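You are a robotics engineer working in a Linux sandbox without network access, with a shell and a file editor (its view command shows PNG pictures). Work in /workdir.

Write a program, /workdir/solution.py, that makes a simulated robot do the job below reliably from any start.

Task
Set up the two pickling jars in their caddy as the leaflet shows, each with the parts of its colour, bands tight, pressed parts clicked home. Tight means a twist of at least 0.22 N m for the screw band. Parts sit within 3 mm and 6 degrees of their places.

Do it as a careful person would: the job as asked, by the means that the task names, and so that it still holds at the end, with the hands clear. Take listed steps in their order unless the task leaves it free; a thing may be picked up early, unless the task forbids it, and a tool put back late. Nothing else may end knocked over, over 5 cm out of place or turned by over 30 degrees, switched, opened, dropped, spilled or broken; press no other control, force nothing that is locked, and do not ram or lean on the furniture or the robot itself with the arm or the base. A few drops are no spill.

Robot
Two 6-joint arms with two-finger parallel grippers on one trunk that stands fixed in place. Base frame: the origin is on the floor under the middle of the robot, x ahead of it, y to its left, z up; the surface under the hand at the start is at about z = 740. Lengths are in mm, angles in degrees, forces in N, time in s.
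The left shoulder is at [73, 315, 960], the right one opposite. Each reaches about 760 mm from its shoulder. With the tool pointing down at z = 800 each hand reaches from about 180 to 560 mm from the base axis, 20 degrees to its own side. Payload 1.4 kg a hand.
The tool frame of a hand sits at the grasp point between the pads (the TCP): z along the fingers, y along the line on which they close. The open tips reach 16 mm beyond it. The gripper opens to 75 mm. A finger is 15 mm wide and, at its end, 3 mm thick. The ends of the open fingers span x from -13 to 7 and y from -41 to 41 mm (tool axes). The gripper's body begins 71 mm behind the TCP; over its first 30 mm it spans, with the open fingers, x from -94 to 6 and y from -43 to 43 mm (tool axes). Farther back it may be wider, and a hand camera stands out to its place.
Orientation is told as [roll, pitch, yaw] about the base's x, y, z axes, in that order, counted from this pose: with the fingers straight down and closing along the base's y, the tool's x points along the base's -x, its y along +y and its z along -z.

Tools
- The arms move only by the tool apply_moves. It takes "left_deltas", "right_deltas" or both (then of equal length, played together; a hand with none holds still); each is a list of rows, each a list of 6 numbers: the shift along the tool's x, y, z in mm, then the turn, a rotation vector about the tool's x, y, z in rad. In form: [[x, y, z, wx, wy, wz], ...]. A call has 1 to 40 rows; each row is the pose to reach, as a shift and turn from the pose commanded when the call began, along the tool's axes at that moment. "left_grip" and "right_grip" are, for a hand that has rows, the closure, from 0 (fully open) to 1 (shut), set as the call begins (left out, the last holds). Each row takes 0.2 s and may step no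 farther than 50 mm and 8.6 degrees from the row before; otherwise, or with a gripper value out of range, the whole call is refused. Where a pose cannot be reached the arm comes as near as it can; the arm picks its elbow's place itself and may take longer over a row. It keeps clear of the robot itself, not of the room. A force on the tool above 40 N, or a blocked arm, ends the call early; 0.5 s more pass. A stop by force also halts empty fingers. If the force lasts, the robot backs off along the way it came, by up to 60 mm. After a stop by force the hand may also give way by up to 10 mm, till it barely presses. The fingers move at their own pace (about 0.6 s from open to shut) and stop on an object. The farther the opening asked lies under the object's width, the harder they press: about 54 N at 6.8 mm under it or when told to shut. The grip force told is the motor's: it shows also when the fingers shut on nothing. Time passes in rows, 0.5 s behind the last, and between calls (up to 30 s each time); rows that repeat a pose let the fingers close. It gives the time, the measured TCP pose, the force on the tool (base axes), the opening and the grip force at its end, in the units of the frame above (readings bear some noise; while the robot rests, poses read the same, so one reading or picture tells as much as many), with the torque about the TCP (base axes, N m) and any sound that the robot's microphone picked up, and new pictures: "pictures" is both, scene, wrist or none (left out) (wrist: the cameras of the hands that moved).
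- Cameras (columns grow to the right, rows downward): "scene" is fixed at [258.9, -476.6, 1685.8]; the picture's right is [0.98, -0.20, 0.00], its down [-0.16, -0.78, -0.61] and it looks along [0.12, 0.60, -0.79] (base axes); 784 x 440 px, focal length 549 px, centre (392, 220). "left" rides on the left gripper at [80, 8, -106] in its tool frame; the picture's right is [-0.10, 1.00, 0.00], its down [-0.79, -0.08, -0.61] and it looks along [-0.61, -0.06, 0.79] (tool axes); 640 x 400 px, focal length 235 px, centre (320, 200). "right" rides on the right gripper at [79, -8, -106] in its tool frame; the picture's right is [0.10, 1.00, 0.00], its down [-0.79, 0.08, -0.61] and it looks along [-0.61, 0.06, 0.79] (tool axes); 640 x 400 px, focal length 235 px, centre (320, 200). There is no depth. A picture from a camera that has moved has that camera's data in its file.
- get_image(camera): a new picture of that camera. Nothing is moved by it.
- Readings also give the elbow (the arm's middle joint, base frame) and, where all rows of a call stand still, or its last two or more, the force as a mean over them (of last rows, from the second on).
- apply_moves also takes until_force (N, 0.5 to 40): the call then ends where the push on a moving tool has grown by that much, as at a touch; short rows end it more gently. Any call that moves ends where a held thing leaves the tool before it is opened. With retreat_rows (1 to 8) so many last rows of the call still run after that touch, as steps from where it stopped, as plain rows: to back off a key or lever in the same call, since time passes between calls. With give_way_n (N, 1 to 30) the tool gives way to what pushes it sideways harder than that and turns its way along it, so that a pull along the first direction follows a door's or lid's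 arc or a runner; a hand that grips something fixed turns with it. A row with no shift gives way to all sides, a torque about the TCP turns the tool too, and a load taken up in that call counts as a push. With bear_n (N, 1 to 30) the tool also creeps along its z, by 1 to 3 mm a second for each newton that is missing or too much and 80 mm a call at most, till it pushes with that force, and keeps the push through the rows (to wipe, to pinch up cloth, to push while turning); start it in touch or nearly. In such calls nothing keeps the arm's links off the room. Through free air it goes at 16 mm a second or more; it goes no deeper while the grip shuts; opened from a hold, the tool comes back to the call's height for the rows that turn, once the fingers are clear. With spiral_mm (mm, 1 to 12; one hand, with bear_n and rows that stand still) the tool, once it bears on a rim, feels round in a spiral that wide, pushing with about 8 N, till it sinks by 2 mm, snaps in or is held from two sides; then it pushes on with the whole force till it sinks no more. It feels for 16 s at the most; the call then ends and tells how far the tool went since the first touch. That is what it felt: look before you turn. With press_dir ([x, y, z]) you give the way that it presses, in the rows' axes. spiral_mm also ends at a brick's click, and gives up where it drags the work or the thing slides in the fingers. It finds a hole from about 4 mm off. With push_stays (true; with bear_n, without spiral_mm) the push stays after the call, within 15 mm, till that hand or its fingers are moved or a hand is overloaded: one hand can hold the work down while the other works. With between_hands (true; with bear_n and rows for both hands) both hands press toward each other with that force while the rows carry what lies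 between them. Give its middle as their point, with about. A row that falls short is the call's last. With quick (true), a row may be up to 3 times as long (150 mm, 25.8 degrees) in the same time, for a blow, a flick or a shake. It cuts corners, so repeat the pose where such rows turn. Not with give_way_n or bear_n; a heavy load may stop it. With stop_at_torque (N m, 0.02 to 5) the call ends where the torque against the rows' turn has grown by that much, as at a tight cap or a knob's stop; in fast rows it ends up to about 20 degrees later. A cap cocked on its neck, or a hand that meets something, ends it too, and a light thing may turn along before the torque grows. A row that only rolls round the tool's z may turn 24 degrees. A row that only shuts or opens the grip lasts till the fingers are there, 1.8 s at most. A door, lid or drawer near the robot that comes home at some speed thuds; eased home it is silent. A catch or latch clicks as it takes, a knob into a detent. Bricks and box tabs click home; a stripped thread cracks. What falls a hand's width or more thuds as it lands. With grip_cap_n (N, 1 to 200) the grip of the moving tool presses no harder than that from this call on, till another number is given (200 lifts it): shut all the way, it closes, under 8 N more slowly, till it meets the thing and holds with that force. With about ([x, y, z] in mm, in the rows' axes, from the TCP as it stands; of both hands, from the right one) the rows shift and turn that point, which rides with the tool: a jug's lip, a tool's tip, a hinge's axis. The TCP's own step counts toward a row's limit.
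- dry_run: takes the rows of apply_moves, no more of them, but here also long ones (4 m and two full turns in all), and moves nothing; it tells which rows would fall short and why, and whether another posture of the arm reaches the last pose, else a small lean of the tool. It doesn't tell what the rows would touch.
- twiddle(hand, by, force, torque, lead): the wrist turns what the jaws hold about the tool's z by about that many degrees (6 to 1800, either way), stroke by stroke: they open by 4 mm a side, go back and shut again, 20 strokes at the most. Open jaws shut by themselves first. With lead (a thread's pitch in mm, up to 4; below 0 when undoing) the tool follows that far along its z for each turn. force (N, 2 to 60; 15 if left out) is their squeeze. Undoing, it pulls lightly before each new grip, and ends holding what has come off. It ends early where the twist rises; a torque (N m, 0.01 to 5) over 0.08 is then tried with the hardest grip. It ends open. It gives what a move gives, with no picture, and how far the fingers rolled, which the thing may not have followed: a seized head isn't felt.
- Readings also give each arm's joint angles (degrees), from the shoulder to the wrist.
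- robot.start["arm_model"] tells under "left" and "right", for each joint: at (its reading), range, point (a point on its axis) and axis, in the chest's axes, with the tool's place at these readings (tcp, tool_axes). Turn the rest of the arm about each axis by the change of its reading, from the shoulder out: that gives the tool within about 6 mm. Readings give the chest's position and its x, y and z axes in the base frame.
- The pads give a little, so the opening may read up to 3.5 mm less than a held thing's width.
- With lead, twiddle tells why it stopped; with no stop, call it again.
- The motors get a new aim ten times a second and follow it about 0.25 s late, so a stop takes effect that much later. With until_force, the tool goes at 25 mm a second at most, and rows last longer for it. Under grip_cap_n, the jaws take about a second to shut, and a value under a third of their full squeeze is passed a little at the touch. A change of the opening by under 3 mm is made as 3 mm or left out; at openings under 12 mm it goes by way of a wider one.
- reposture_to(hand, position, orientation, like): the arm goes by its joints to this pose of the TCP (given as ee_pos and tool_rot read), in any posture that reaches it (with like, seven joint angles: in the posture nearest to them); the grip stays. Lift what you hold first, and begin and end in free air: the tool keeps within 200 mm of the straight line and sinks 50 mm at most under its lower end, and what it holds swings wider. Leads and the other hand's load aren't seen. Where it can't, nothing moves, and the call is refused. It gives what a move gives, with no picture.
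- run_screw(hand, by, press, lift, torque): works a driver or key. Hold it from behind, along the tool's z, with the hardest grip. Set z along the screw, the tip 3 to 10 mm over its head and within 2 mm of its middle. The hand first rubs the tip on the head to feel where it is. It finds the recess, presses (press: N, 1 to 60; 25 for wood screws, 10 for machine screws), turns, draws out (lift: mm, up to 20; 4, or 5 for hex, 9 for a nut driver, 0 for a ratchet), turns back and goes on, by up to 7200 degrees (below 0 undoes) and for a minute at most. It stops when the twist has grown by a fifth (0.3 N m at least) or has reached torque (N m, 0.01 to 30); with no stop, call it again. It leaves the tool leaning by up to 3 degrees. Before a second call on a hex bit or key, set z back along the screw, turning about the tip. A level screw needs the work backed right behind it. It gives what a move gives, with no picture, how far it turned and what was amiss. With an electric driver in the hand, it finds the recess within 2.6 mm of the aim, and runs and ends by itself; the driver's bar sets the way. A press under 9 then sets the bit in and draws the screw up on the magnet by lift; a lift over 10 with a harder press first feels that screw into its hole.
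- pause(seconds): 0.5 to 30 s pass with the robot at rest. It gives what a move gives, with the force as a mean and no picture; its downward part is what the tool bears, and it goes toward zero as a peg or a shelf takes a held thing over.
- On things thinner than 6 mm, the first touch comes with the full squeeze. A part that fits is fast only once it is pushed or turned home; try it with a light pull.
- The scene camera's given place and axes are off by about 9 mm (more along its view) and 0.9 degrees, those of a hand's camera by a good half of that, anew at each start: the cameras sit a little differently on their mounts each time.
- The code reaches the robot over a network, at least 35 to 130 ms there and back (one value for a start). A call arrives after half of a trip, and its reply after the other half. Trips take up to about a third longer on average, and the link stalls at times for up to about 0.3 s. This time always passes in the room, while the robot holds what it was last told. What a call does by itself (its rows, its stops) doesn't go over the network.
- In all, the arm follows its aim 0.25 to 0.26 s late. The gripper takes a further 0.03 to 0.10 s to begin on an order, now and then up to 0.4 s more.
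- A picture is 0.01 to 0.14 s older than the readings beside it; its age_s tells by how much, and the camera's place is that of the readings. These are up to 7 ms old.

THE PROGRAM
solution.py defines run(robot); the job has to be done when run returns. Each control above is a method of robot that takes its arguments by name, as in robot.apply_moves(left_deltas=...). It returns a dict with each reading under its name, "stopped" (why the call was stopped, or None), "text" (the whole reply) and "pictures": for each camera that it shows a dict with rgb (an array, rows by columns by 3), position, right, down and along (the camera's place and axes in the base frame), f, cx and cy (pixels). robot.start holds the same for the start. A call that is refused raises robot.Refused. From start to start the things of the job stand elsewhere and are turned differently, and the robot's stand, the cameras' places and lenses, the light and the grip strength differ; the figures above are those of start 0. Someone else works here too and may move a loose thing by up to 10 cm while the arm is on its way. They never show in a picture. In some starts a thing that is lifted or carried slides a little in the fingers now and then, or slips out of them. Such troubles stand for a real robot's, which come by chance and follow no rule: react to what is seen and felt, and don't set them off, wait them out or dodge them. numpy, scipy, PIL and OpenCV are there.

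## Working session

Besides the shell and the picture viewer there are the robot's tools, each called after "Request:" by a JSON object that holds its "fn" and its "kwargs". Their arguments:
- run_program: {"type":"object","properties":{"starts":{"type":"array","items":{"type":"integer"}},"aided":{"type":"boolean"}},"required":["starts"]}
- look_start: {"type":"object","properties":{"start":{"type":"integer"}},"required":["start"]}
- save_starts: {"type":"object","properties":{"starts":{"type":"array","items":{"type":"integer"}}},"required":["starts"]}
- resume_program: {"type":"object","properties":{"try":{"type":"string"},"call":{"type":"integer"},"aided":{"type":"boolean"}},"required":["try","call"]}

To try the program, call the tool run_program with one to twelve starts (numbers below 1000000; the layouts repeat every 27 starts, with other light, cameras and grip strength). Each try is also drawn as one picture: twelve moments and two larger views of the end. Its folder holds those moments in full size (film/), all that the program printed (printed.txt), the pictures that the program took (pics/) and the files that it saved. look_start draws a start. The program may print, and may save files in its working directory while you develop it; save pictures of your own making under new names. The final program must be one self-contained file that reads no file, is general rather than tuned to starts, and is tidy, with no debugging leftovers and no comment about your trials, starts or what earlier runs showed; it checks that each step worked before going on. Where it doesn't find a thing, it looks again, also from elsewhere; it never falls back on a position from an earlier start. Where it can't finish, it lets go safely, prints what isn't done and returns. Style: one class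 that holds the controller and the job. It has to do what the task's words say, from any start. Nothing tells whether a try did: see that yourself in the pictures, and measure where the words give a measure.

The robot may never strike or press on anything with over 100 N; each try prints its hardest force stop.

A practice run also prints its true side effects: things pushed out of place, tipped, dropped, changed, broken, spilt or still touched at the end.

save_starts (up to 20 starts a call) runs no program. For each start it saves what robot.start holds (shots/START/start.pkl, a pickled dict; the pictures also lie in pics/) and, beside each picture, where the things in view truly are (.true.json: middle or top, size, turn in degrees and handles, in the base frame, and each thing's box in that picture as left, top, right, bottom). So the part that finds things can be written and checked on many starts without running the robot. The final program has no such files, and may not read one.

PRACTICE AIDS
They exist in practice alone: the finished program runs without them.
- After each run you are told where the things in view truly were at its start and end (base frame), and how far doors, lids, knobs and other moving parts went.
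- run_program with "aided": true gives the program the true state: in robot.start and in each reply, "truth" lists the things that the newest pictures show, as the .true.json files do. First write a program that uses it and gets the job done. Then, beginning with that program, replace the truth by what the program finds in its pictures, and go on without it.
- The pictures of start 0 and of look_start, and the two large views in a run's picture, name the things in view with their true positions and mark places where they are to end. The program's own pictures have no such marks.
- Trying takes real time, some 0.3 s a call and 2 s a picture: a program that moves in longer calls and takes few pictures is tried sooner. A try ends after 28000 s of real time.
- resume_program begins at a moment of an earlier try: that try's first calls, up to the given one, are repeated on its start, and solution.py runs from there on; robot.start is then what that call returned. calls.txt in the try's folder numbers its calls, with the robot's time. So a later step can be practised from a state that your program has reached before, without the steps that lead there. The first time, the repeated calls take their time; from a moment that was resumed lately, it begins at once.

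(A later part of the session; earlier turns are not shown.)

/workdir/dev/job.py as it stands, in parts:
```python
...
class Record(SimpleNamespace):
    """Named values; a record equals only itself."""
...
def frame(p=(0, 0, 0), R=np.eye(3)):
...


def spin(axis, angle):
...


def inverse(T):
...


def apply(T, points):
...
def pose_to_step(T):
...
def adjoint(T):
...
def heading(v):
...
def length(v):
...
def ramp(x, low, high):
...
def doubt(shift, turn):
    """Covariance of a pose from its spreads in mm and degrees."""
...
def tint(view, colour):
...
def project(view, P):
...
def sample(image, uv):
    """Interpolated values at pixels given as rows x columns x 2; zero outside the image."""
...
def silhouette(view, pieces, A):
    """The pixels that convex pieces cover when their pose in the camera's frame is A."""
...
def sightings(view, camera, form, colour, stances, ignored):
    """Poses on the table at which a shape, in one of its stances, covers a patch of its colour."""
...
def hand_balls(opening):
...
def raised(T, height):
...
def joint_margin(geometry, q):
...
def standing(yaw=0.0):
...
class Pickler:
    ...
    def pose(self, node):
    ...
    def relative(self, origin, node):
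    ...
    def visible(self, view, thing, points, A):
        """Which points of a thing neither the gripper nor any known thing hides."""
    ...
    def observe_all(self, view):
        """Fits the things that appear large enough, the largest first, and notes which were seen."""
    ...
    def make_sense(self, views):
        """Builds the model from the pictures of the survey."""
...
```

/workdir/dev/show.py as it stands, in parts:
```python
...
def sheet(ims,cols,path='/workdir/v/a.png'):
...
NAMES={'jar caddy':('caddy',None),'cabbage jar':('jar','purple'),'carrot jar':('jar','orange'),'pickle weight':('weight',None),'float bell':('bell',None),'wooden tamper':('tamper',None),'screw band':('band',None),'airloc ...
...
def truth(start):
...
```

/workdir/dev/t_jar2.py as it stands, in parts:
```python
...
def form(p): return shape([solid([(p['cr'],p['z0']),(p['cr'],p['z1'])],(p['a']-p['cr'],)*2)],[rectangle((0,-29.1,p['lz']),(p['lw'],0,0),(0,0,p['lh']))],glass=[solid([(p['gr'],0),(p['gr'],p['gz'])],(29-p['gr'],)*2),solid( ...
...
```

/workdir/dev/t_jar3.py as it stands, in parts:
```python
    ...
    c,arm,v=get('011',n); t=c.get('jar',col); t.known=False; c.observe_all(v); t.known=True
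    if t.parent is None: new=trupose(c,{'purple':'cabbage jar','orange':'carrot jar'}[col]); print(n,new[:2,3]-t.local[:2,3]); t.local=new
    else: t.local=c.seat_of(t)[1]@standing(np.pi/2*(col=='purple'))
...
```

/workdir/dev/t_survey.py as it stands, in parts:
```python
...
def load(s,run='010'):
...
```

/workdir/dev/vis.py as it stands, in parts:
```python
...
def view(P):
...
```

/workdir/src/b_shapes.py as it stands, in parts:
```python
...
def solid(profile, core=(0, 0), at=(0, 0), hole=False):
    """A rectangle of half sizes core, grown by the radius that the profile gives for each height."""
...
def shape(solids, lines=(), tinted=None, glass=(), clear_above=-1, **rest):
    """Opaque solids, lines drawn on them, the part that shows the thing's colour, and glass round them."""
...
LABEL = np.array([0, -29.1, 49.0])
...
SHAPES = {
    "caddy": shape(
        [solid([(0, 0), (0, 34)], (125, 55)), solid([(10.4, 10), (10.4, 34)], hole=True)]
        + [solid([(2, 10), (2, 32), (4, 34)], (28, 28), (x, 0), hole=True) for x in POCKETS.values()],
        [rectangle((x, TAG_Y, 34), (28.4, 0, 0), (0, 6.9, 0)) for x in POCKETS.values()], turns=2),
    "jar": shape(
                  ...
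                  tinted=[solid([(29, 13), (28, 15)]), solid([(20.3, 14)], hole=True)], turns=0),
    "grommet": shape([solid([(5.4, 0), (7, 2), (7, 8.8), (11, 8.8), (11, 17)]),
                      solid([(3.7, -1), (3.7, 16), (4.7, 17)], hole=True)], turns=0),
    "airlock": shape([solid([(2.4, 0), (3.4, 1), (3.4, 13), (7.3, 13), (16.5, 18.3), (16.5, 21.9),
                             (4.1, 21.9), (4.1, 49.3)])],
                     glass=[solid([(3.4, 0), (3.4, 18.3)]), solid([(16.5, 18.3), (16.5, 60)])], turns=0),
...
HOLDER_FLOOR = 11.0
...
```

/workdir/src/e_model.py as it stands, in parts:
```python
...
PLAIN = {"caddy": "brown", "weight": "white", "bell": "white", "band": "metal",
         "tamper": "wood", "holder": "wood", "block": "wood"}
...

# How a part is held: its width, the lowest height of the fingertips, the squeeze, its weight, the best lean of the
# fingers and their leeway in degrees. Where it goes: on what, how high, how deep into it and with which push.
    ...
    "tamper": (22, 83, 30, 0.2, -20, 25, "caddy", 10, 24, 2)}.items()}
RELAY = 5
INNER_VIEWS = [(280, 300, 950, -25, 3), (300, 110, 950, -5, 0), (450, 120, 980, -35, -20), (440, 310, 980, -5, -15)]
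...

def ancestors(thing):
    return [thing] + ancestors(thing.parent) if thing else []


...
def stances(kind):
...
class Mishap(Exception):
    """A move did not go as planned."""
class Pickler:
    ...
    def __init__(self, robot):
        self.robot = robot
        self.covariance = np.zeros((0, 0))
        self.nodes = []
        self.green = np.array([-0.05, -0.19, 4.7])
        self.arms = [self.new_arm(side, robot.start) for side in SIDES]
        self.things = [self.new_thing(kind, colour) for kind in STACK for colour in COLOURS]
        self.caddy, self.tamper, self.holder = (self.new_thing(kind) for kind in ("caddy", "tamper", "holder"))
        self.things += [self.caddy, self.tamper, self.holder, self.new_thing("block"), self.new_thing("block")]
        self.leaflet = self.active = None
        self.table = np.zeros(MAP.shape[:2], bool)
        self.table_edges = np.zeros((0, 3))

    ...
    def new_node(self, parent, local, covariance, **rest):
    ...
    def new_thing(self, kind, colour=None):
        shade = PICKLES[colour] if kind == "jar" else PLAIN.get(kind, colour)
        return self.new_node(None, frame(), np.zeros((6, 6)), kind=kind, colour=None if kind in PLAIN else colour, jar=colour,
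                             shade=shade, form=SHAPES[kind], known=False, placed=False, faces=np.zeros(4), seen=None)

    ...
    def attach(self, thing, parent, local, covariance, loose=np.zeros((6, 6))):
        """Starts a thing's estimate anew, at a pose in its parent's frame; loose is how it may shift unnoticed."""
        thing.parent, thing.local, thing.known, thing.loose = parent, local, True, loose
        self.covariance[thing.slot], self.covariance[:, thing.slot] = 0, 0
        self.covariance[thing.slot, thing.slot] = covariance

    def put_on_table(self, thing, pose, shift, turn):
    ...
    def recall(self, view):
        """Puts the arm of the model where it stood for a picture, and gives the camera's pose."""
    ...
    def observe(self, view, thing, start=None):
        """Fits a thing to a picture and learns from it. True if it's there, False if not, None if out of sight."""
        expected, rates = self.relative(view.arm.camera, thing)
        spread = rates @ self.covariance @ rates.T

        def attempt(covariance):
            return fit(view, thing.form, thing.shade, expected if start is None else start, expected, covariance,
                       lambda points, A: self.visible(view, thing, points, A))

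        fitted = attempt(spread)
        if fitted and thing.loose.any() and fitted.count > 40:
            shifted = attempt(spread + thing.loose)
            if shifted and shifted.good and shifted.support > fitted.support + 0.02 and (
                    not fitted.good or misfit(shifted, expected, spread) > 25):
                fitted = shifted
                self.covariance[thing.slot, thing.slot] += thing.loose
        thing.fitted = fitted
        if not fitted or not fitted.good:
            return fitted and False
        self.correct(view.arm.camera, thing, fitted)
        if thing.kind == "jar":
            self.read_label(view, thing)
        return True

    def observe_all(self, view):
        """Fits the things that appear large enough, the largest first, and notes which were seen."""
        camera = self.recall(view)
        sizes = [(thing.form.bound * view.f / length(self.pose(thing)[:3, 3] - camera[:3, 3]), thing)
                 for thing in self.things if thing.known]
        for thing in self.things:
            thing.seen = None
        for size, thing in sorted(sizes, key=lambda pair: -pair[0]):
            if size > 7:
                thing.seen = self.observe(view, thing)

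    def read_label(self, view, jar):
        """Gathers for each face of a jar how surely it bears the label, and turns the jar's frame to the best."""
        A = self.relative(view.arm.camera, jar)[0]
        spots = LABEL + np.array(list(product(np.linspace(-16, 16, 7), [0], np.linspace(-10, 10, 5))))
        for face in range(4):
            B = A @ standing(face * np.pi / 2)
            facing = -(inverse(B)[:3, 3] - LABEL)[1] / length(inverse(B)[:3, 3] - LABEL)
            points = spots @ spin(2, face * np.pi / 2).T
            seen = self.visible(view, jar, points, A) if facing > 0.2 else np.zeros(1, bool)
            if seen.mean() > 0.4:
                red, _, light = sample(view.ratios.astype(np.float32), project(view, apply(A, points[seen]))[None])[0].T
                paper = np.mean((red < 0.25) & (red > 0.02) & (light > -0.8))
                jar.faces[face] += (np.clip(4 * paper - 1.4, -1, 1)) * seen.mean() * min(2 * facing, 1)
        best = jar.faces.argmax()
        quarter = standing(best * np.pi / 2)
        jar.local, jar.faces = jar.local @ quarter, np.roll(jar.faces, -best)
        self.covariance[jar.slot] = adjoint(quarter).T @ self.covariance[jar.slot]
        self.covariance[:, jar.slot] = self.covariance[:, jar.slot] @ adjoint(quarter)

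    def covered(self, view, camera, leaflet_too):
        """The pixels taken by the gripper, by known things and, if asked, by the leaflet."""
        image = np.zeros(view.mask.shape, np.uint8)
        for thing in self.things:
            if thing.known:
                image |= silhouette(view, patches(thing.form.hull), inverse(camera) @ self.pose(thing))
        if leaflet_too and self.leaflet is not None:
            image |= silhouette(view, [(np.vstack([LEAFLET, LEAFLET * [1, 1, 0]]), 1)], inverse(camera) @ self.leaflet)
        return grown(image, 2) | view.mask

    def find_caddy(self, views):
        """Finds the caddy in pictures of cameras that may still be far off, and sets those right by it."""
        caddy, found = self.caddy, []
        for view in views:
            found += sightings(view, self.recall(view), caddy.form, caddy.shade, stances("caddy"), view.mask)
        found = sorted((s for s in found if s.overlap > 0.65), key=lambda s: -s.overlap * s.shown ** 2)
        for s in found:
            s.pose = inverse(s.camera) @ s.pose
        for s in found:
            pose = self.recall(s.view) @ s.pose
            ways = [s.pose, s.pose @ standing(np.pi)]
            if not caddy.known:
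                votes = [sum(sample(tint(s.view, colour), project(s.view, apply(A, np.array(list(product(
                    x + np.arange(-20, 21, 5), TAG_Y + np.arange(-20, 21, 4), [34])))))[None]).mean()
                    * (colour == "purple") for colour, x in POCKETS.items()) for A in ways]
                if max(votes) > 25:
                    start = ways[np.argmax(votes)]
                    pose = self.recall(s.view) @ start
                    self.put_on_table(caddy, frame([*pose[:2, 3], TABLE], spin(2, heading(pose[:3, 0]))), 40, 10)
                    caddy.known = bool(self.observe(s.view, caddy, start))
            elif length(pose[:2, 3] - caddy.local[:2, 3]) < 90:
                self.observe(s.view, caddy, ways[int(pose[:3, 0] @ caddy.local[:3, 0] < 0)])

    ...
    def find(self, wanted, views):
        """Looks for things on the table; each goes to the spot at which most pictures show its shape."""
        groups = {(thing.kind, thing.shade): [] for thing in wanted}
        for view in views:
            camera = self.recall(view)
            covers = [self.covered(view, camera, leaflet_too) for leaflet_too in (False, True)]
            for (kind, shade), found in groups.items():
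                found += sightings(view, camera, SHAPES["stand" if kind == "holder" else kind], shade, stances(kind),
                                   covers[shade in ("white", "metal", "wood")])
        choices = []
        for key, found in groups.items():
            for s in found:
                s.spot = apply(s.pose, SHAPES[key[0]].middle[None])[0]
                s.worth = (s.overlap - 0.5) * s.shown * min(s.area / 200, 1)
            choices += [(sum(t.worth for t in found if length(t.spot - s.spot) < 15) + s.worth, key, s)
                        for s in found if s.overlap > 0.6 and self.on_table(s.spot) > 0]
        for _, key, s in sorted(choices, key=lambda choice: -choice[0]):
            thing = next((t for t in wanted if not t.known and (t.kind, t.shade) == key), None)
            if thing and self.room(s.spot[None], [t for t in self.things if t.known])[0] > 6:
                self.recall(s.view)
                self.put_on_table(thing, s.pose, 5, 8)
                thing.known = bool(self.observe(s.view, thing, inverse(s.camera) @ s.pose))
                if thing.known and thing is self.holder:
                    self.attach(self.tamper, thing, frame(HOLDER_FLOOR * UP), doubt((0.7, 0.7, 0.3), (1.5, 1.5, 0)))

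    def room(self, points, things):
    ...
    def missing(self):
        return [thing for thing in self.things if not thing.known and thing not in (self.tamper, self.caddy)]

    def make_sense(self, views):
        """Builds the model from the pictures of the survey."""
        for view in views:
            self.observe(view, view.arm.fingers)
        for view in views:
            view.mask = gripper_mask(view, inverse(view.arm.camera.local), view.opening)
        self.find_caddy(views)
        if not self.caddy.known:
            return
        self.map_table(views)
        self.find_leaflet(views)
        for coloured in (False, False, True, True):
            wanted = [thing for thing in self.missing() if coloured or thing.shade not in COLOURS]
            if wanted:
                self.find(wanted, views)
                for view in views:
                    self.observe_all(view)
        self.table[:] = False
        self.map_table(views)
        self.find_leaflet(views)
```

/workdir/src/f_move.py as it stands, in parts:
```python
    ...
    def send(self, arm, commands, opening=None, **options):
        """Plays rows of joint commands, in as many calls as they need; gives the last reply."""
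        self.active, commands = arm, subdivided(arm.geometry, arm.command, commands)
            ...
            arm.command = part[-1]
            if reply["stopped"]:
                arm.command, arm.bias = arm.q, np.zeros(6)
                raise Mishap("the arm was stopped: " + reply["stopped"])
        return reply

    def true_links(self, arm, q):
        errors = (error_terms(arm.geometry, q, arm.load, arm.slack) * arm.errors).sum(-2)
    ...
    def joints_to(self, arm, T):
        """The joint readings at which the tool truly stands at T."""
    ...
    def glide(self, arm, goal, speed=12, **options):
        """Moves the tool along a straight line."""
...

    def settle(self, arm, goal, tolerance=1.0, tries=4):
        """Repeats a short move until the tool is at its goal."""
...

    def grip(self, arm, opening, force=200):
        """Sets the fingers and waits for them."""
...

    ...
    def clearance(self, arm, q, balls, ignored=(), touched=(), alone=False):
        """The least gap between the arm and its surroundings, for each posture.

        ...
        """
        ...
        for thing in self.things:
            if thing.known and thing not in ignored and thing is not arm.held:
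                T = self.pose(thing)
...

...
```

```bash
cd /workdir; cat runs/013_start4/solution.py; grep -vE "^  look" runs/013_start4/printed.txt | cut -c1-150 | tail -32; grep -h "plan\|off" runs/012_start4/printed.txt | cut -c1-160 | tail -48
```

```text
import sys; sys.path.insert(0,'/workdir/dev')
from lab import *
def run(robot):
    c=Lab.load('012_start4/state_bandon.pkl',robot); c.verbose=1
    arm=c.active; t=arm.held; c.relax(arm)
    total=0
    def about(T,a):
        p=c.pose(c.get('lid','orange'))[:3,3]; return frame(p,spin(2,a))@frame(-p)@T
    for stroke in range(9):
        T0=c.pose(arm); loc=t.local
        for k in range(1,9):
            a=np.radians(-np.linspace(12*k-8,12*k,3)); q=c.joints_to(arm,raised(about(T0,a),-1))
            lead=arm.bias+FRICTION*np.clip((q[-1]-q[0])/.01,-1,1)+c.yielding(arm,-3*UP)
            c.send(arm,list(q+lead)+[q[-1]+lead]*2)
            ang=np.degrees(heading(c.pose(arm)[:3,1])-heading(T0[:3,1])); c.st(arm,f'{total-ang:.0f} ({12*k+ang:.1f})')
            if abs(arm.moment[2])>.3: break
        total-=ang; stop=abs(arm.moment[2])>.3
        if stop: c.look(arm); c.save('tightish'); return
        c.relax(arm); off=c.offset(t); c.let_go(arm,75); sup,local=c.seat_of(t); c.attach(t,sup,local@frame(off[2]*UP),doubt((.7,.7,2),(1.5,1.5,0)))
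        T1=c.pose(arm); c.follow(arm,c.joints_to(arm,about(T1,np.radians(np.linspace(10,96,9)))),20); c.look(arm); print('band at',c.offset(t))
        g=hand_pose(c.pose(t)[:3,3]+(3+8.1)*UP,heading(T0[:3,1])-np.pi/2,np.radians(-10)); c.settle(arm,g,1); c.grip(arm,0,40); c.hold(arm,t)
   143 (0.4) [264] off [ 0.26 -0.99  5.37] F [ 0.3  -0.13  4.06] M [ 0.13 -0.02  0.07] w 55.9
   155 (0.2) [265] off [ 0.11 -0.91  4.95] F [-0.4  -0.68  3.03] M [ 0.1  -0.06  0.04] w 55.9
   167 (0.4) [266] off [-0.06 -1.42  5.05] F [-1.99 -1.06  1.23] M [ 0.17 -0.1   0.05] w 55.9
   180 (0.1) [267] off [-0.27 -1.39  4.85] F [-1.39 -0.87  1.86] M [ 0.13 -0.11  0.01] w 55.9
   192 (-0.0) [268] off [ 0.15 -1.48  4.69] F [-1.75 -1.5   1.68] M [ 0.15 -0.13  0.01] w 55.9
band at [ 0.44 -0.64  5.27]
   203 (0.4) [280] off [ 0.34 -1.03  4.87] F [-0.42 -1.08  2.4 ] M [0.08 0.05 0.02] w 56.7
   215 (0.5) [281] off [ 0.81 -0.85  4.81] F [0.55 0.25 3.68] M [0.12 0.01 0.07] w 56.7
   227 (0.4) [282] off [ 0.89 -0.77  4.45] F [-0.58 -0.82  3.02] M [0.15 0.04 0.05] w 56.7
   239 (0.4) [283] off [ 0.66 -0.79  4.4 ] F [-0.61 -0.49  1.95] M [ 0.09 -0.02  0.03] w 56.7
   252 (0.2) [284] off [ 0.8  -0.71  4.25] F [-0.09 -0.24  2.56] M [ 0.04 -0.03  0.05] w 56.7
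   263 (0.3) [285] off [ 0.62 -1.09  4.06] F [-0.65 -0.62  1.5 ] M [0.02 0.01 0.03] w 56.7
   276 (0.2) [286] off [ 0.44 -1.37  4.4 ] F [-1.64 -1.16  1.08] M [ 0.05 -0.11  0.03] w 56.7
   288 (0.2) [287] off [ 0.91 -1.71  4.12] F [-2.26 -1.06  1.77] M [ 0.07 -0.1   0.04] w 56.7
band at [ 0.18 -0.39  3.83]
   299 (0.3) [299] off [-0.1  -0.95  3.32] F [-0.14 -0.84  3.05] M [0.18 0.04 0.04] w 57.3
   311 (0.3) [300] off [ 0.21 -0.78  3.21] F [1.23 0.37 4.33] M [0.16 0.   0.06] w 57.3
   323 (0.5) [301] off [ 0.53 -0.58  2.97] F [-0.47 -0.06  2.66] M [ 0.12 -0.02  0.05] w 57.3
   335 (0.4) [302] off [ 0.41 -0.51  2.9 ] F [1.62 1.09 4.95] M [-0.01 -0.01  0.03] w 57.3
   347 (0.3) [303] off [ 0.68 -0.74  2.63] F [-0.56 -0.25  2.77] M [0.   0.   0.02] w 57.3
   359 (0.3) [304] off [ 0.72 -0.96  2.43] F [-1.47 -0.74  1.69] M [-0.05 -0.02  0.05] w 57.3
   371 (0.4) [305] off [ 0.63 -1.37  2.39] F [-0.44 -0.15  2.06] M [-0.05  0.11  0.03] w 57.1
   383 (0.3) [306] off [ 1.05 -1.78  2.22] F [0.09 0.28 2.38] M [-0.08  0.09  0.07] w 57.1
band at [ 0.16 -0.4   2.5 ]
   394 (0.8) [317] off [-0.42 -0.59  2.13] F [ 0.44 -0.26  3.92] M [0.2  0.02 0.05] w 56.8
   407 (0.6) [318] off [ 0.08 -0.37  1.79] F [1.01 0.46 4.24] M [ 0.17 -0.11  0.03] w 56.8
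   419 (0.4) [319] off [ 0.11 -0.48  1.65] F [0.03 0.44 3.58] M [ 0.2  -0.1   0.03] w 56.8
   431 (0.2) [320] off [-0.43 -0.66  1.52] F [-0.12 -0.21  2.47] M [ 0.16 -0.11  0.06] w 56.8
   443 (0.1) [321] off [-0.61 -0.72  1.46] F [0.19 0.33 1.87] M [ 0.13 -0.09  0.06] w 56.8
   454 (0.8) [322] off [-0.56 -0.6   1.04] F [-0.58 -0.65  2.02] M [ 0.22 -0.18  0.16] w 56.8
   463 (3.7) [323] off [ 1.85 -0.17  1.02] F [ 0.15 -1.33  1.3 ] M [ 0.04 -0.05  0.58] w 57.0
== tightish at call 324
plan o.weight right cost 0.3 [ 249. -208.  772.] yaw 60 lean -20 -> seat [442. -58. 857.] yaw 38 lean -20 (0.1s)
   picked [135] off [ 120.97 -212.78  -47.65] F [ 0.6  0.3 -1. ] M [ 0.03 -0.02  0.04] w 13.0
  look 137: o.jar(186,0.99,0.56) o.weight(131,0.85,0.59) off [-1.33  2.58 47.16]
  look 141: o.jar(181,0.91,0.50) o.weight(130,0.87,0.63) off [-0.49 -0.23 30.65]
    [142] off [-0.09  0.64 19.37] F [-0.5 -0.2  0.3] M [-0.01  0.01  0.02] w 13.0
    [143] off [-0.08  0.25  8.82] F [-2.  -1.1  0. ] M [ 0.02 -0.02  0.03] w 13.0
    [144] off [0.04 0.51 6.29] F [ 0.2 -0.3  0.2] M [-0.02  0.03  0.  ] w 13.0
    [145] off [-0.04 -0.65 -0.69] F [ 0.  -1.2  0.6] M [-0.02  0.01  0.01] w 13.0
    [146] off [-0.57  0.81 -0.53] F [0.2 0.1 2.2] M [0.02 0.05 0.01] w 13.0
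   push 3 [147] off [-0.6   0.49 -0.89] F [-0.29 -0.21  2.88] M [-0.05  0.04  0.  ] w 13.0
  look 148: o.jar(213,0.63,0.50) o.weight(113,0.54,0.72) off [-0.41  0.25 -0.25]
   relaxed [149] off [-0.77 -0.23  0.44] F [-2.2 -1.1 -1. ] M [ 0.   -0.03  0.01] w 13.0
plan o.lid right cost 2.2 [305. 119. 766.] yaw 60 lean -10 -> seat [443. -56. 873.] yaw 24 lean -10 (0.1s)
   picked [167] off [-192.23 -111.56  -79.2 ] F [-0.4  1.4 -0.4] M [0.01 0.04 0.  ] w 23.1
  look 169: o.jar(183,0.87,0.66) o.weight(68,0.53,0.71) o.lid(175,1.00,0.62) off [ 0.9   0.03 23.85]
  look 175: o.jar(185,0.97,0.61) o.weight(57,0.22,0.74) o.lid(176,1.00,0.63) off [ 0.51 -0.77  6.39]
  look 180: o.jar(184,0.94,0.62) o.weight(63,0.29,0.79) o.lid(176,1.00,0.64) off [-0.37  0.79  8.29]
  look 185: o.jar(185,0.90,0.63) o.weight(65,0.38,0.75) o.lid(176,1.00,0.64) off [-0.53  0.87 10.9 ]
  look 190: o.jar(183,0.94,0.62) o.weight(62,0.32,0.81) o.lid(176,1.00,0.63) off [-0.96  0.45  8.88]
    [191] off [-0.5   0.2   3.87] F [ 0.7 -0.3  0.8] M [ 0.02  0.   -0.03] w 23.1
    [192] off [-0.12  0.06  2.52] F [0.6 1.6 1.1] M [0.   0.02 0.03] w 23.1
   push 3 [193] off [-0.11 -0.22  1.94] F [-0.49 -0.29  2.01] M [-0.02  0.   -0.03] w 23.1
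   push 6 [194] off [-0.09 -0.68  0.28] F [-0.87 -0.59  4.35] M [-0.02  0.01  0.01] w 23.1
   push 12 [195] off [-0.15 -0.64 -0.96] F [ 0.22  0.65 12.16] M [-0.05  0.03 -0.05] w 23.1
   relaxed [196] off [-0.23 -0.36  0.49] F [ 0.3 -0.1 -0.6] M [-0.02  0.02  0.01] w 23.1
plan o.band right cost 3.5 [ 256. -398.  759.] yaw -45 lean -10 -> seat [443. -56. 861.] yaw 23 lean -10 (0.1s)
   picked [213] off [ 313.14 -234.64  -65.53] F [ 0.4 -0.3 -1.8] M [ 0.    0.   -0.01] w 56.6
  look 216: o.jar(172,0.91,0.65) o.weight(46,0.08,0.68) o.lid(134,0.74,0.61) o.band(244,0.87,0.77) off [-0.98  0.68 27.99]
  look 225: o.jar(177,0.76,0.66) o.weight(57,0.21,0.72) o.lid(124,0.58,0.77) o.band(244,0.86,0.74) off [-1.11  1.34 17.01]
  look 229: o.jar(178,0.66,0.65) o.weight(56,0.27,0.71) o.lid(114,0.60,0.79) o.band(244,0.86,0.76) off [-1.29  0.29 16.12]
  look 234: o.jar(175,0.67,0.60) o.weight(53,0.21,0.69) o.lid(115,0.76,0.69) o.band(244,0.85,0.73) off [-0.07  0.41 15.51]
    [235] off [ 0.91 -1.43  9.06] F [1.2 1.  0.2] M [-0.03  0.    0.02] w 56.3
    [236] off [ 0.69 -1.26  8.13] F [1.  1.6 1.7] M [-0.1  -0.07 -0.03] w 56.1
    [237] off [ 1.12 -2.04  6.96] F [-0.2  0.5  1.5] M [-0.1   0.    0.02] w 56.1
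   push 3 [238] off [ 1.18 -2.42  6.7 ] F [-0.94 -0.24  4.42] M [-0.13 -0.06  0.06] w 56.1
   push 5 [239] off [ 1.14 -2.51  6.4 ] F [0.08 0.36 6.07] M [-0.19 -0.03 -0.03] w 56.1
  look 240: o.jar(157,1.00,0.57) o.weight(29,0.86,0.46) o.lid(108,1.00,0.66) o.band(244,0.84,0.72) off [ 0.49 -1.62  7.35]
```

```bash
cd /workdir
cat > dev/t_label.py <<'E'
from t_survey import *
rows=[]
for s in (0,28,29,30,31,32):
    c,V=load(s); c.make_sense(V)
    for t in truth(s):
        if t['name'] not in('cabbage jar','carrot jar'): continue
        jar=next(x for x in c.things if (x.kind,x.colour)==NAMES[t['name']])
        if not jar.known: continue
        true=int(np.round((t['yaw']-np.degrees(heading(c.pose(jar)[:3,0])))/90))%4
        for v in V:
            c.observe_all(v)
            if not jar.seen: continue
            true=int(np.round((t['yaw']-np.degrees(heading(c.pose(jar)[:3,0])))/90))%4
            A=c.relative(v.arm.camera,jar)[0]
            for face in range(4):
                B=A@standing(face*np.pi/2); e=inverse(B)[:3,3]-LABEL; facing=-e[1]/length(e)
                if facing<.12: continue
                g=np.array([[x,-29.1,z] for z in np.arange(6,76,2.) for x in np.arange(-26,27,2.)]); P=g@spin(2,face*np.pi/2).T
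                seen=c.visible(v,jar,P,A)
                im=sample(v.rgb,project(v,apply(A,P))[None])[0].reshape(35,27,3); r=sample(v.ratios.astype(np.float32),project(v,apply(A,P))[None])[0].reshape(35,27,3)
                if seen.mean()>.3: rows.append(dict(s=s,col=jar.colour,true=face==true,facing=facing,dist=length(e),im=im,r=r,seen=seen.reshape(35,27)))
pickle.dump(rows,open('/workdir/dev/labels.pkl','wb')); print(len(rows))
ims=[]
for r in sorted(rows,key=lambda r:(r['col'],r['true'],r['facing'])):
    im=np.uint8(255*(r['im']/255)**.7*(.4+.6*r['seen'][...,None]))[::-1]; im=cv2.resize(im,None,fx=3,fy=3,interpolation=cv2.INTER_NEAREST); im=cv2.copyMakeBorder(im,14,2,2,2,0)
    cv2.putText(im,f"{'L' if r['true'] else '-'} {r['facing']:.2f} {r['dist']:.0f}",(2,11),0,.38,(255,255,255)); ims.append(im)
sheet(ims,22)
E
cd dev; time python t_label.py
```

```text
127
real	1m45.086s
user	2m53.192s
sys	0m0.444s
```

View /workdir/v/a.png

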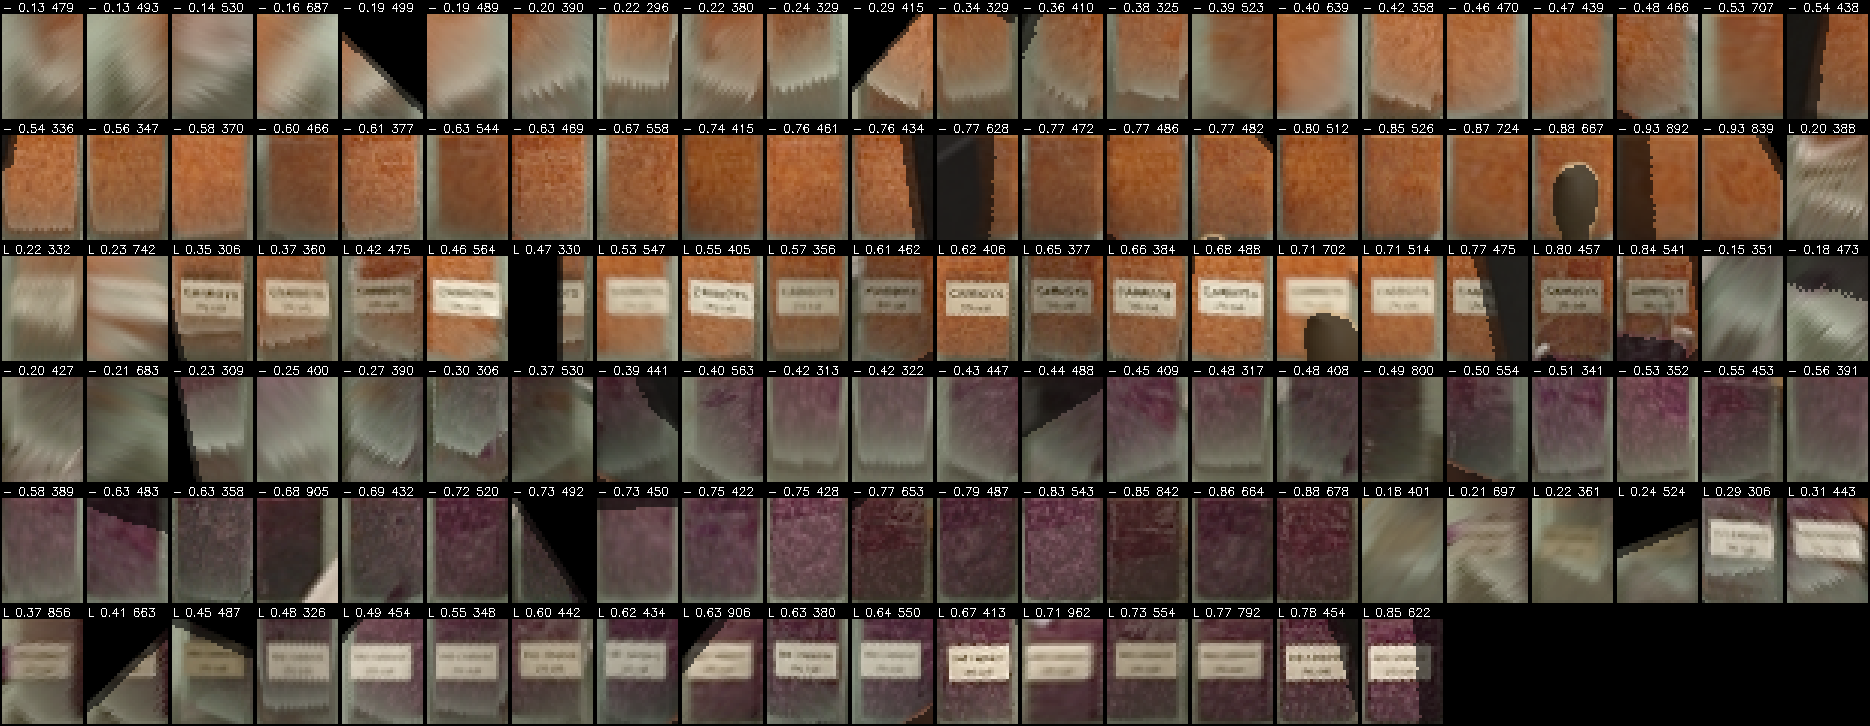

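```bash
cd /workdir/dev; cat > t_label2.py <<'E'
import pickle,numpy as np
rows=pickle.load(open('labels.pkl','rb')); Z=np.arange(6,76,2.)
out=[]
for r in rows:
    if r['facing']<.25: continue
    L=np.log(r['im'][...,1:]+4).mean(-1)[:,5:22]; S=r['seen'][:,5:22]
    g=lambda zs:L[[list(Z).index(z) for z in zs]]
    ok=S[[list(Z).index(z) for z in (32,34,40,42,58,64,66)]].all(0)
    if ok.sum()<5: continue
    lo=np.median((g((40,42)).mean(0)-g((32,34)).mean(0))[ok]); hi=np.median((g((56,58)).max(0)-g((64,66)).mean(0))[ok])
    out.append((r['col'],r['true'],round(r['facing'],2),round(r['dist']),round(lo,2),round(hi,2)))
for col in('orange','purple'):
  for tr in(False,True):
    print(col,tr,' '.join(f"{f}/{d}:{lo:.2f},{hi:.2f}" for c,t,f,d,lo,hi in sorted(out,key=lambda o:o[2]) if c==col and t==tr))
E
python t_label2.py
```

```text
orange False 0.34/329:-0.15,0.12 0.36/410:-0.09,0.03 0.38/325:-0.15,0.07 0.39/523:-0.06,-0.10 0.4/639:-0.04,0.12 0.42/358:-0.06,0.03 0.46/470:-0.03,0.18 0.47/439:-0.05,-0.00 0.48/466:-0.01,0.06 0.53/707:-0.13,0.18 0.54/438:-0.10,0.33 0.54/336:0.02,0.05 0.56/347:-0.08,0.12 0.58/370:-0.00,0.08 0.6/466:-0.04,0.03 0.61/377:0.02,0.12 0.63/469:-0.00,0.20 0.63/544:0.01,-0.11 0.67/558:0.00,-0.02 0.74/415:-0.08,0.12 0.76/434:0.02,0.14 0.76/461:0.06,0.06 0.77/486:-0.04,-0.00 0.77/472:0.03,0.11 0.77/482:-0.03,0.16 0.8/512:-0.04,-0.02 0.85/526:-0.08,0.11 0.87/724:0.01,-0.04 0.93/839:0.06,-0.06 0.93/892:0.08,-0.08
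orange True 0.35/306:0.53,1.34 0.37/360:0.56,1.12 0.42/475:0.44,1.32 0.46/564:0.86,1.10 0.47/330:0.73,1.08 0.53/547:0.80,1.29 0.55/405:0.75,1.21 0.57/356:0.92,1.16 0.61/462:0.81,1.05 0.62/406:0.93,1.29 0.65/377:0.91,1.14 0.66/384:0.90,1.13 0.68/488:0.93,1.34 0.71/702:1.03,1.43 0.71/514:1.05,1.38 0.77/475:1.12,1.44 0.8/457:0.87,1.21 0.84/541:0.84,1.00
purple False 0.25/400:-0.11,0.05 0.27/390:-0.13,0.20 0.3/306:-0.20,0.14 0.37/530:-0.06,-0.05 0.39/441:-0.12,0.21 0.4/563:-0.08,0.06 0.42/322:-0.11,0.08 0.42/313:-0.11,0.13 0.43/447:-0.11,0.04 0.45/409:-0.18,-0.13 0.48/317:-0.14,0.00 0.48/408:-0.16,0.05 0.49/800:-0.08,0.05 0.5/554:-0.02,0.16 0.51/341:-0.14,0.06 0.53/352:-0.02,0.21 0.55/453:-0.07,0.11 0.56/391:-0.07,0.07 0.58/389:-0.04,0.22 0.63/358:-0.06,0.06 0.68/905:0.05,0.06 0.69/432:-0.05,0.10 0.72/520:0.03,-0.00 0.73/450:0.05,0.10 0.75/428:0.07,0.24 0.75/422:-0.03,0.01 0.77/653:-0.21,0.14 0.79/487:0.03,0.22 0.83/543:0.06,0.09 0.85/842:-0.28,0.04 0.86/664:-0.01,0.13 0.88/678:-0.21,0.24
purple True 0.29/306:0.38,1.34 0.31/443:0.74,1.56 0.37/856:0.40,0.89 0.48/326:0.60,1.33 0.49/454:0.81,1.28 0.55/348:0.89,1.39 0.6/442:1.18,1.22 0.62/434:1.13,1.67 0.63/906:1.23,1.38 0.63/380:1.41,1.59 0.64/550:1.19,1.66 0.67/413:1.01,1.39 0.71/962:1.00,1.48 0.73/554:1.23,1.13 0.77/792:1.31,1.56 0.78/454:1.15,1.59 0.85/622:1.12,1.63
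```

```bash
cd /workdir; python - <<'E'
p='src/e_model.py'; s=open(p).read()
def rep(a,b,n=1):
    global s
    assert s.count(a)>=1,a
    s=s.replace(a,b)
i=s.index('# How a part is held'); j=s.index('RELAY = 5')
s=s[:i]+'''# How a part is held: its width, the lowest height of the fingertips, the squeeze, its weight, and the best lean
# of the fingers with its leeway, in degrees. Where it goes: on what and how high; how far above that place it
# meets the mouth, and how far above it the part is let go or comes to rest under the given push.
PARTS = {kind: Record(**dict(zip("width floor squeeze weight lean leeway on height depth rest push".split(), row)))
         for kind, row in {
    "jar": (50, 88, 200, 3.8, -10, 25, "caddy", 10, 24, 0, 2),
    "weight": (13.6, 15, 30, 0.4, -20, 10, "jar", 73.3, 29, 1.5, 0),
    "lid": (23.8, 9, 40, 0, -10, 25, "jar", 97, 5, 0, 6),
    "band": (58, 2.5, 40, 0, -5, 20, "jar", 92.3, 12, 6.2, 4),
    "grommet": (22, 9.5, 6, 0, -10, 20, "lid", 10.5, 7.5, 0.5, 5),
    "airlock": (33, 30, 30, 0, -10, 20, "grommet", 2.5, 14.5, 5, 0),
    "bell": (22, 24, 15, 0, -10, 25, "airlock", 26, 34, 11.5, 0),
    "cap": (39, 2.5, 30, 0, -10, 20, "airlock", 49, 11, 1, 4),
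    "tamper": (22, 83, 30, 0.2, -20, 25, "caddy", 10, 24, 0, 2)}.items()}
CLICKING = ("grommet", "airlock", "cap")
TIGHT = 0.4
'''+s[j:]
rep('''        self.leaflet = self.active = None
''','''        self.attach(self.tamper, self.holder, frame(HOLDER_FLOOR * UP), doubt((0.7, 0.7, 0.3), (1.5, 1.5, 0)))
        self.tamper.known = False
        self.leaflet, self.active = None, self.arms[0]
''')
rep('''        return self.new_node(None, frame(), np.zeros((6, 6)), kind=kind, colour=None if kind in PLAIN else colour, jar=colour,
                             shade=shade, form=SHAPES[kind], known=False, placed=False, faces=np.zeros(4), seen=None)''',
'''        return self.new_node(None, frame(), np.zeros((6, 6)), kind=kind, jar=colour, shade=shade, form=SHAPES[kind],
                             known=False, seen=None, misses=0, fast=False, done=False, faces=np.zeros(4))''')
rep('''        thing.parent, thing.local, thing.known, thing.loose = parent, local, True, loose
''','''        thing.parent, thing.local, thing.loose, thing.known, thing.misses = parent, local, loose, True, 0
''')
rep('''                 for thing in self.things if thing.known]
        for thing in self.things:''','''                 for thing in self.things if thing.known and not (thing.done and thing.kind in ("weight", "bell"))]
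        for thing in self.things:''')
i=s.index('    def read_label'); j=s.index('    def covered')
s=s[:i]+'''    def read_label(self, view, jar):
        """Gathers for each face of a jar how surely it shows the label, a band lighter than the strips beside it."""
        A = self.relative(view.arm.camera, jar)[0]
        spots = LABEL + np.array([[[x, 0, z] for x in np.linspace(-16, 16, 13)] for z in (-16, -8, 8, 16)])
        for face in range(4):
            eye = inverse(A @ standing(face * np.pi / 2))[:3, 3] - LABEL
            points = spots @ spin(2, face * np.pi / 2).T
            seen = self.visible(view, jar, points.reshape(-1, 3), A).reshape(4, -1).all(0)
            if -eye[1] > 0.3 * length(eye) and seen.sum() > 3:
                light = np.log(sample(view.rgb, project(view, apply(A, points[:, seen])))[..., 1:] + 4).mean(-1)
                contrast = min(np.median(light[1] - light[0]), np.median(light[2] - light[3]))
                jar.faces[face] = np.clip(jar.faces[face] + np.clip(contrast / 0.15 - 1.3, -1, 1) * seen.mean(), -4, 4)

    def face_label(self, jar):
        """Turns a jar's frame to its likeliest label, and tells whether that is sure."""
        best = jar.faces.argmax()
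        turn = adjoint(standing(best * np.pi / 2))
        jar.local, jar.faces = jar.local @ standing(best * np.pi / 2), np.roll(jar.faces, -best)
        jar.loose = turn.T @ jar.loose @ turn
        self.covariance[jar.slot] = turn.T @ self.covariance[jar.slot]
        self.covariance[:, jar.slot] = self.covariance[:, jar.slot] @ turn
        return jar.faces[0] - jar.faces[1:].max() > 1.4

'''+s[j:]
rep('''                thing.known = bool(self.observe(s.view, thing, inverse(s.camera) @ s.pose))
                if thing.known and thing is self.holder:
                    self.attach(self.tamper, thing, frame(HOLDER_FLOOR * UP), doubt((0.7, 0.7, 0.3), (1.5, 1.5, 0)))
''','''                if self.observe(s.view, thing, inverse(s.camera) @ s.pose):
                    self.mark(thing, True)
                else:
                    thing.known, thing.local = False, before
''')
rep('''                self.recall(s.view)
                self.put_on_table(thing, s.pose, 5, 8)
''','''                self.recall(s.view)
                before, thing.faces = thing.local, np.zeros(4)
                if thing is self.caddy and s.pose[:3, 0] @ before[:3, 0] < 0:
                    s.pose = s.pose @ standing(np.pi)
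                self.put_on_table(thing, s.pose, 5, 8)
''')
rep('''        return [thing for thing in self.things if not thing.known and thing not in (self.tamper, self.caddy)]
''','''        return [thing for thing in self.things if not thing.known and thing.parent is None]

    def mark(self, thing, known):
        """Notes a thing as found or as lost, with all that sits on it."""
        for other in self.things:
            if thing in ancestors(other):
                other.known = known

    def follow_changes(self, view):
        """Gives up the places of things that a picture doesn't show there, and looks for all that is missing."""
        camera = self.recall(view)
        for thing in self.things:
            if thing.seen:
                thing.misses = 0
            elif thing.seen is False and thing.parent is None and thing.fitted.count > 30:
                place = (silhouette(view, thing.form.tinted, inverse(camera) @ thing.local) > 0) & ~view.mask
                thing.misses += 3 if place.any() and tint(view, "table")[place].mean() > 110 else 1
                self.mark(thing, thing.misses < 3)
        if self.missing():
            self.find(self.missing(), [view])
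''')
rep('''def ancestors(thing):
    return [thing] + ancestors(thing.parent) if thing else []''','''def ancestors(thing):
    return [thing] + ancestors(thing.parent) if hasattr(thing, "kind") else []''')
rep('''SHAPES["stand" if kind == "holder" else kind], shade, stances(kind),
                                   covers[shade in ("white", "metal", "wood")])''','''form, shade, stances(kind), covers[shade in ("white", "metal", "wood")])''')
rep('''                found += sightings(view, camera, form''','''                form = SHAPES["stand" if kind == "holder" and self.tamper.parent is self.holder else kind]
                found += sightings(view, camera, form''')
rep('''        thing.fitted = fitted
        if not fitted or not fitted.good:
            return fitted and False''','''        thing.fitted = fitted
        if not fitted or not fitted.good:
            return False if fitted else None''')
open(p,'w').write(s)

p='src/f_move.py'; s=open(p).read()
rep('''            if reply["stopped"]:
                arm.command, arm.bias = arm.q, np.zeros(6)
                raise Mishap("the arm was stopped: " + reply["stopped"])
''','''            if reply["stopped"]:
                arm.command, arm.bias = arm.q, np.zeros(6)
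                if "stop_at_torque" in options:
                    break
                raise Mishap(reply["stopped"])
''')
i=s.index('    def settle'); j=s.index('    def grip')
s=s[:i]+'''    def settle(self, arm, goal, sideways, upward, tries=4):
        """Repeats a short move until the held thing's foot, or else the pads, are within these tolerances."""
        point = np.r_[arm.held.local[:3, 3] if arm.held else PAD, 1]
        for _ in range(tries):
            tool = self.pose(arm)
            miss, turn = (tool - goal) @ point, pose_to_step(inverse(tool) @ goal)[3:]
            if length(miss[:2]) < sideways and abs(miss[2]) < upward and length(turn) < 0.025:
                break
            self.glide(arm, goal)

'''+s[j:]
rep('''        self.observe_all(view)
        return view
''','''        self.observe_all(view)
        self.follow_changes(view)
        return view
''')
rep('''            if thing.known and thing not in ignored and thing is not arm.held:''','''            if thing not in ignored and thing is not arm.held:''')
open(p,'w').write(s)

p='src/b_shapes.py'; s=open(p).read()
rep("(4.1, 21.9), (4.1, 49.3)","(4.1, 21.9), (4.1, 50.3), (2.5, 52)")
rep("solid([(5.4, 0), (7, 2), (7, 8.8), (11, 8.8), (11, 17)])","solid([(5.4, 0), (7, 2), (7, 8), (11, 8), (11, 17)])")
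open(p,'w').write(s)
E
cat > src/g_plan.py <<'E'

    # ------------------------------------------------------------ planning

    def holds(self, thing, upright):
        """The tool's poses in a part's frame, by turn about its axis and by kind of grasp."""
        yaws = np.radians(np.arange(0, 360, 15 if upright else 180))[:, None]
        if thing.parent in self.arms:
            if thing.form.turns or not upright:
                return inverse(thing.local)[None, None] if thing.form.turns else self.level(thing, yaws)
            return standing(yaws) @ inverse(thing.local)
        return None

    def grasps(self, thing, pose, holds, spare, support):
        """For each arm and each kind of grasp of a part at a pose: its cost, and the tool's pose for it.

        The first axis of holds runs through grasps that differ only by a turn about the part's own axis.
        """
        part, tools = PARTS[thing.kind], pose @ holds
        balls = hand_balls(min(part.width + spare, OPEN))
        rise = part.depth - part.rest + 15 if support else 35
        leeway = part.leeway if self.pose(thing)[2, 2] > 0.7 and not self.sideways(thing) else 45
        cost = np.full((2,) + tools.shape[:2], np.inf)
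        for arm, row in zip(self.arms, cost):
            q = self.joints_to(arm, np.array([tools, raised(tools, rise / 2), raised(tools, rise)]))
            margin = np.degrees(joint_margin(arm.geometry, q).min(0))
            fits = (margin > 6) & (tools[..., 2, 2] < 0.1)
            if fits.any():
                gap = self.clearance(arm, q[:, fits], balls, [thing], [None] + ancestors(support), alone=True).min(0)
                lean = np.degrees(np.arctan2(tools[fits][:, 2, 0], -tools[fits][:, 2, 2]))
                row[fits] = np.where(gap > 3, ramp(gap, 20, 0) ** 2 * 8 + ramp(margin[fits], 25, 0) ** 2 * 3
                                     + ((lean - part.lean) / leeway) ** 2 + (q[0, fits, 5] / 1.6) ** 2
                                     + (q[0, fits, 4] / 0.6) ** 2, np.inf)
        if thing.kind == "band" and support:
            cost += sum(np.minimum(np.roll(cost, step, axis=1), 20) for step in (-2, -1, 1, 2, 3)) / 8
        best = cost.argmin(1)
        return Record(pose=pose, cost=cost.min(1).ravel(), tools=tools[best, np.arange(best.shape[1])].reshape(-1, 4, 4))
E
echo
```

```text
(no output)
```

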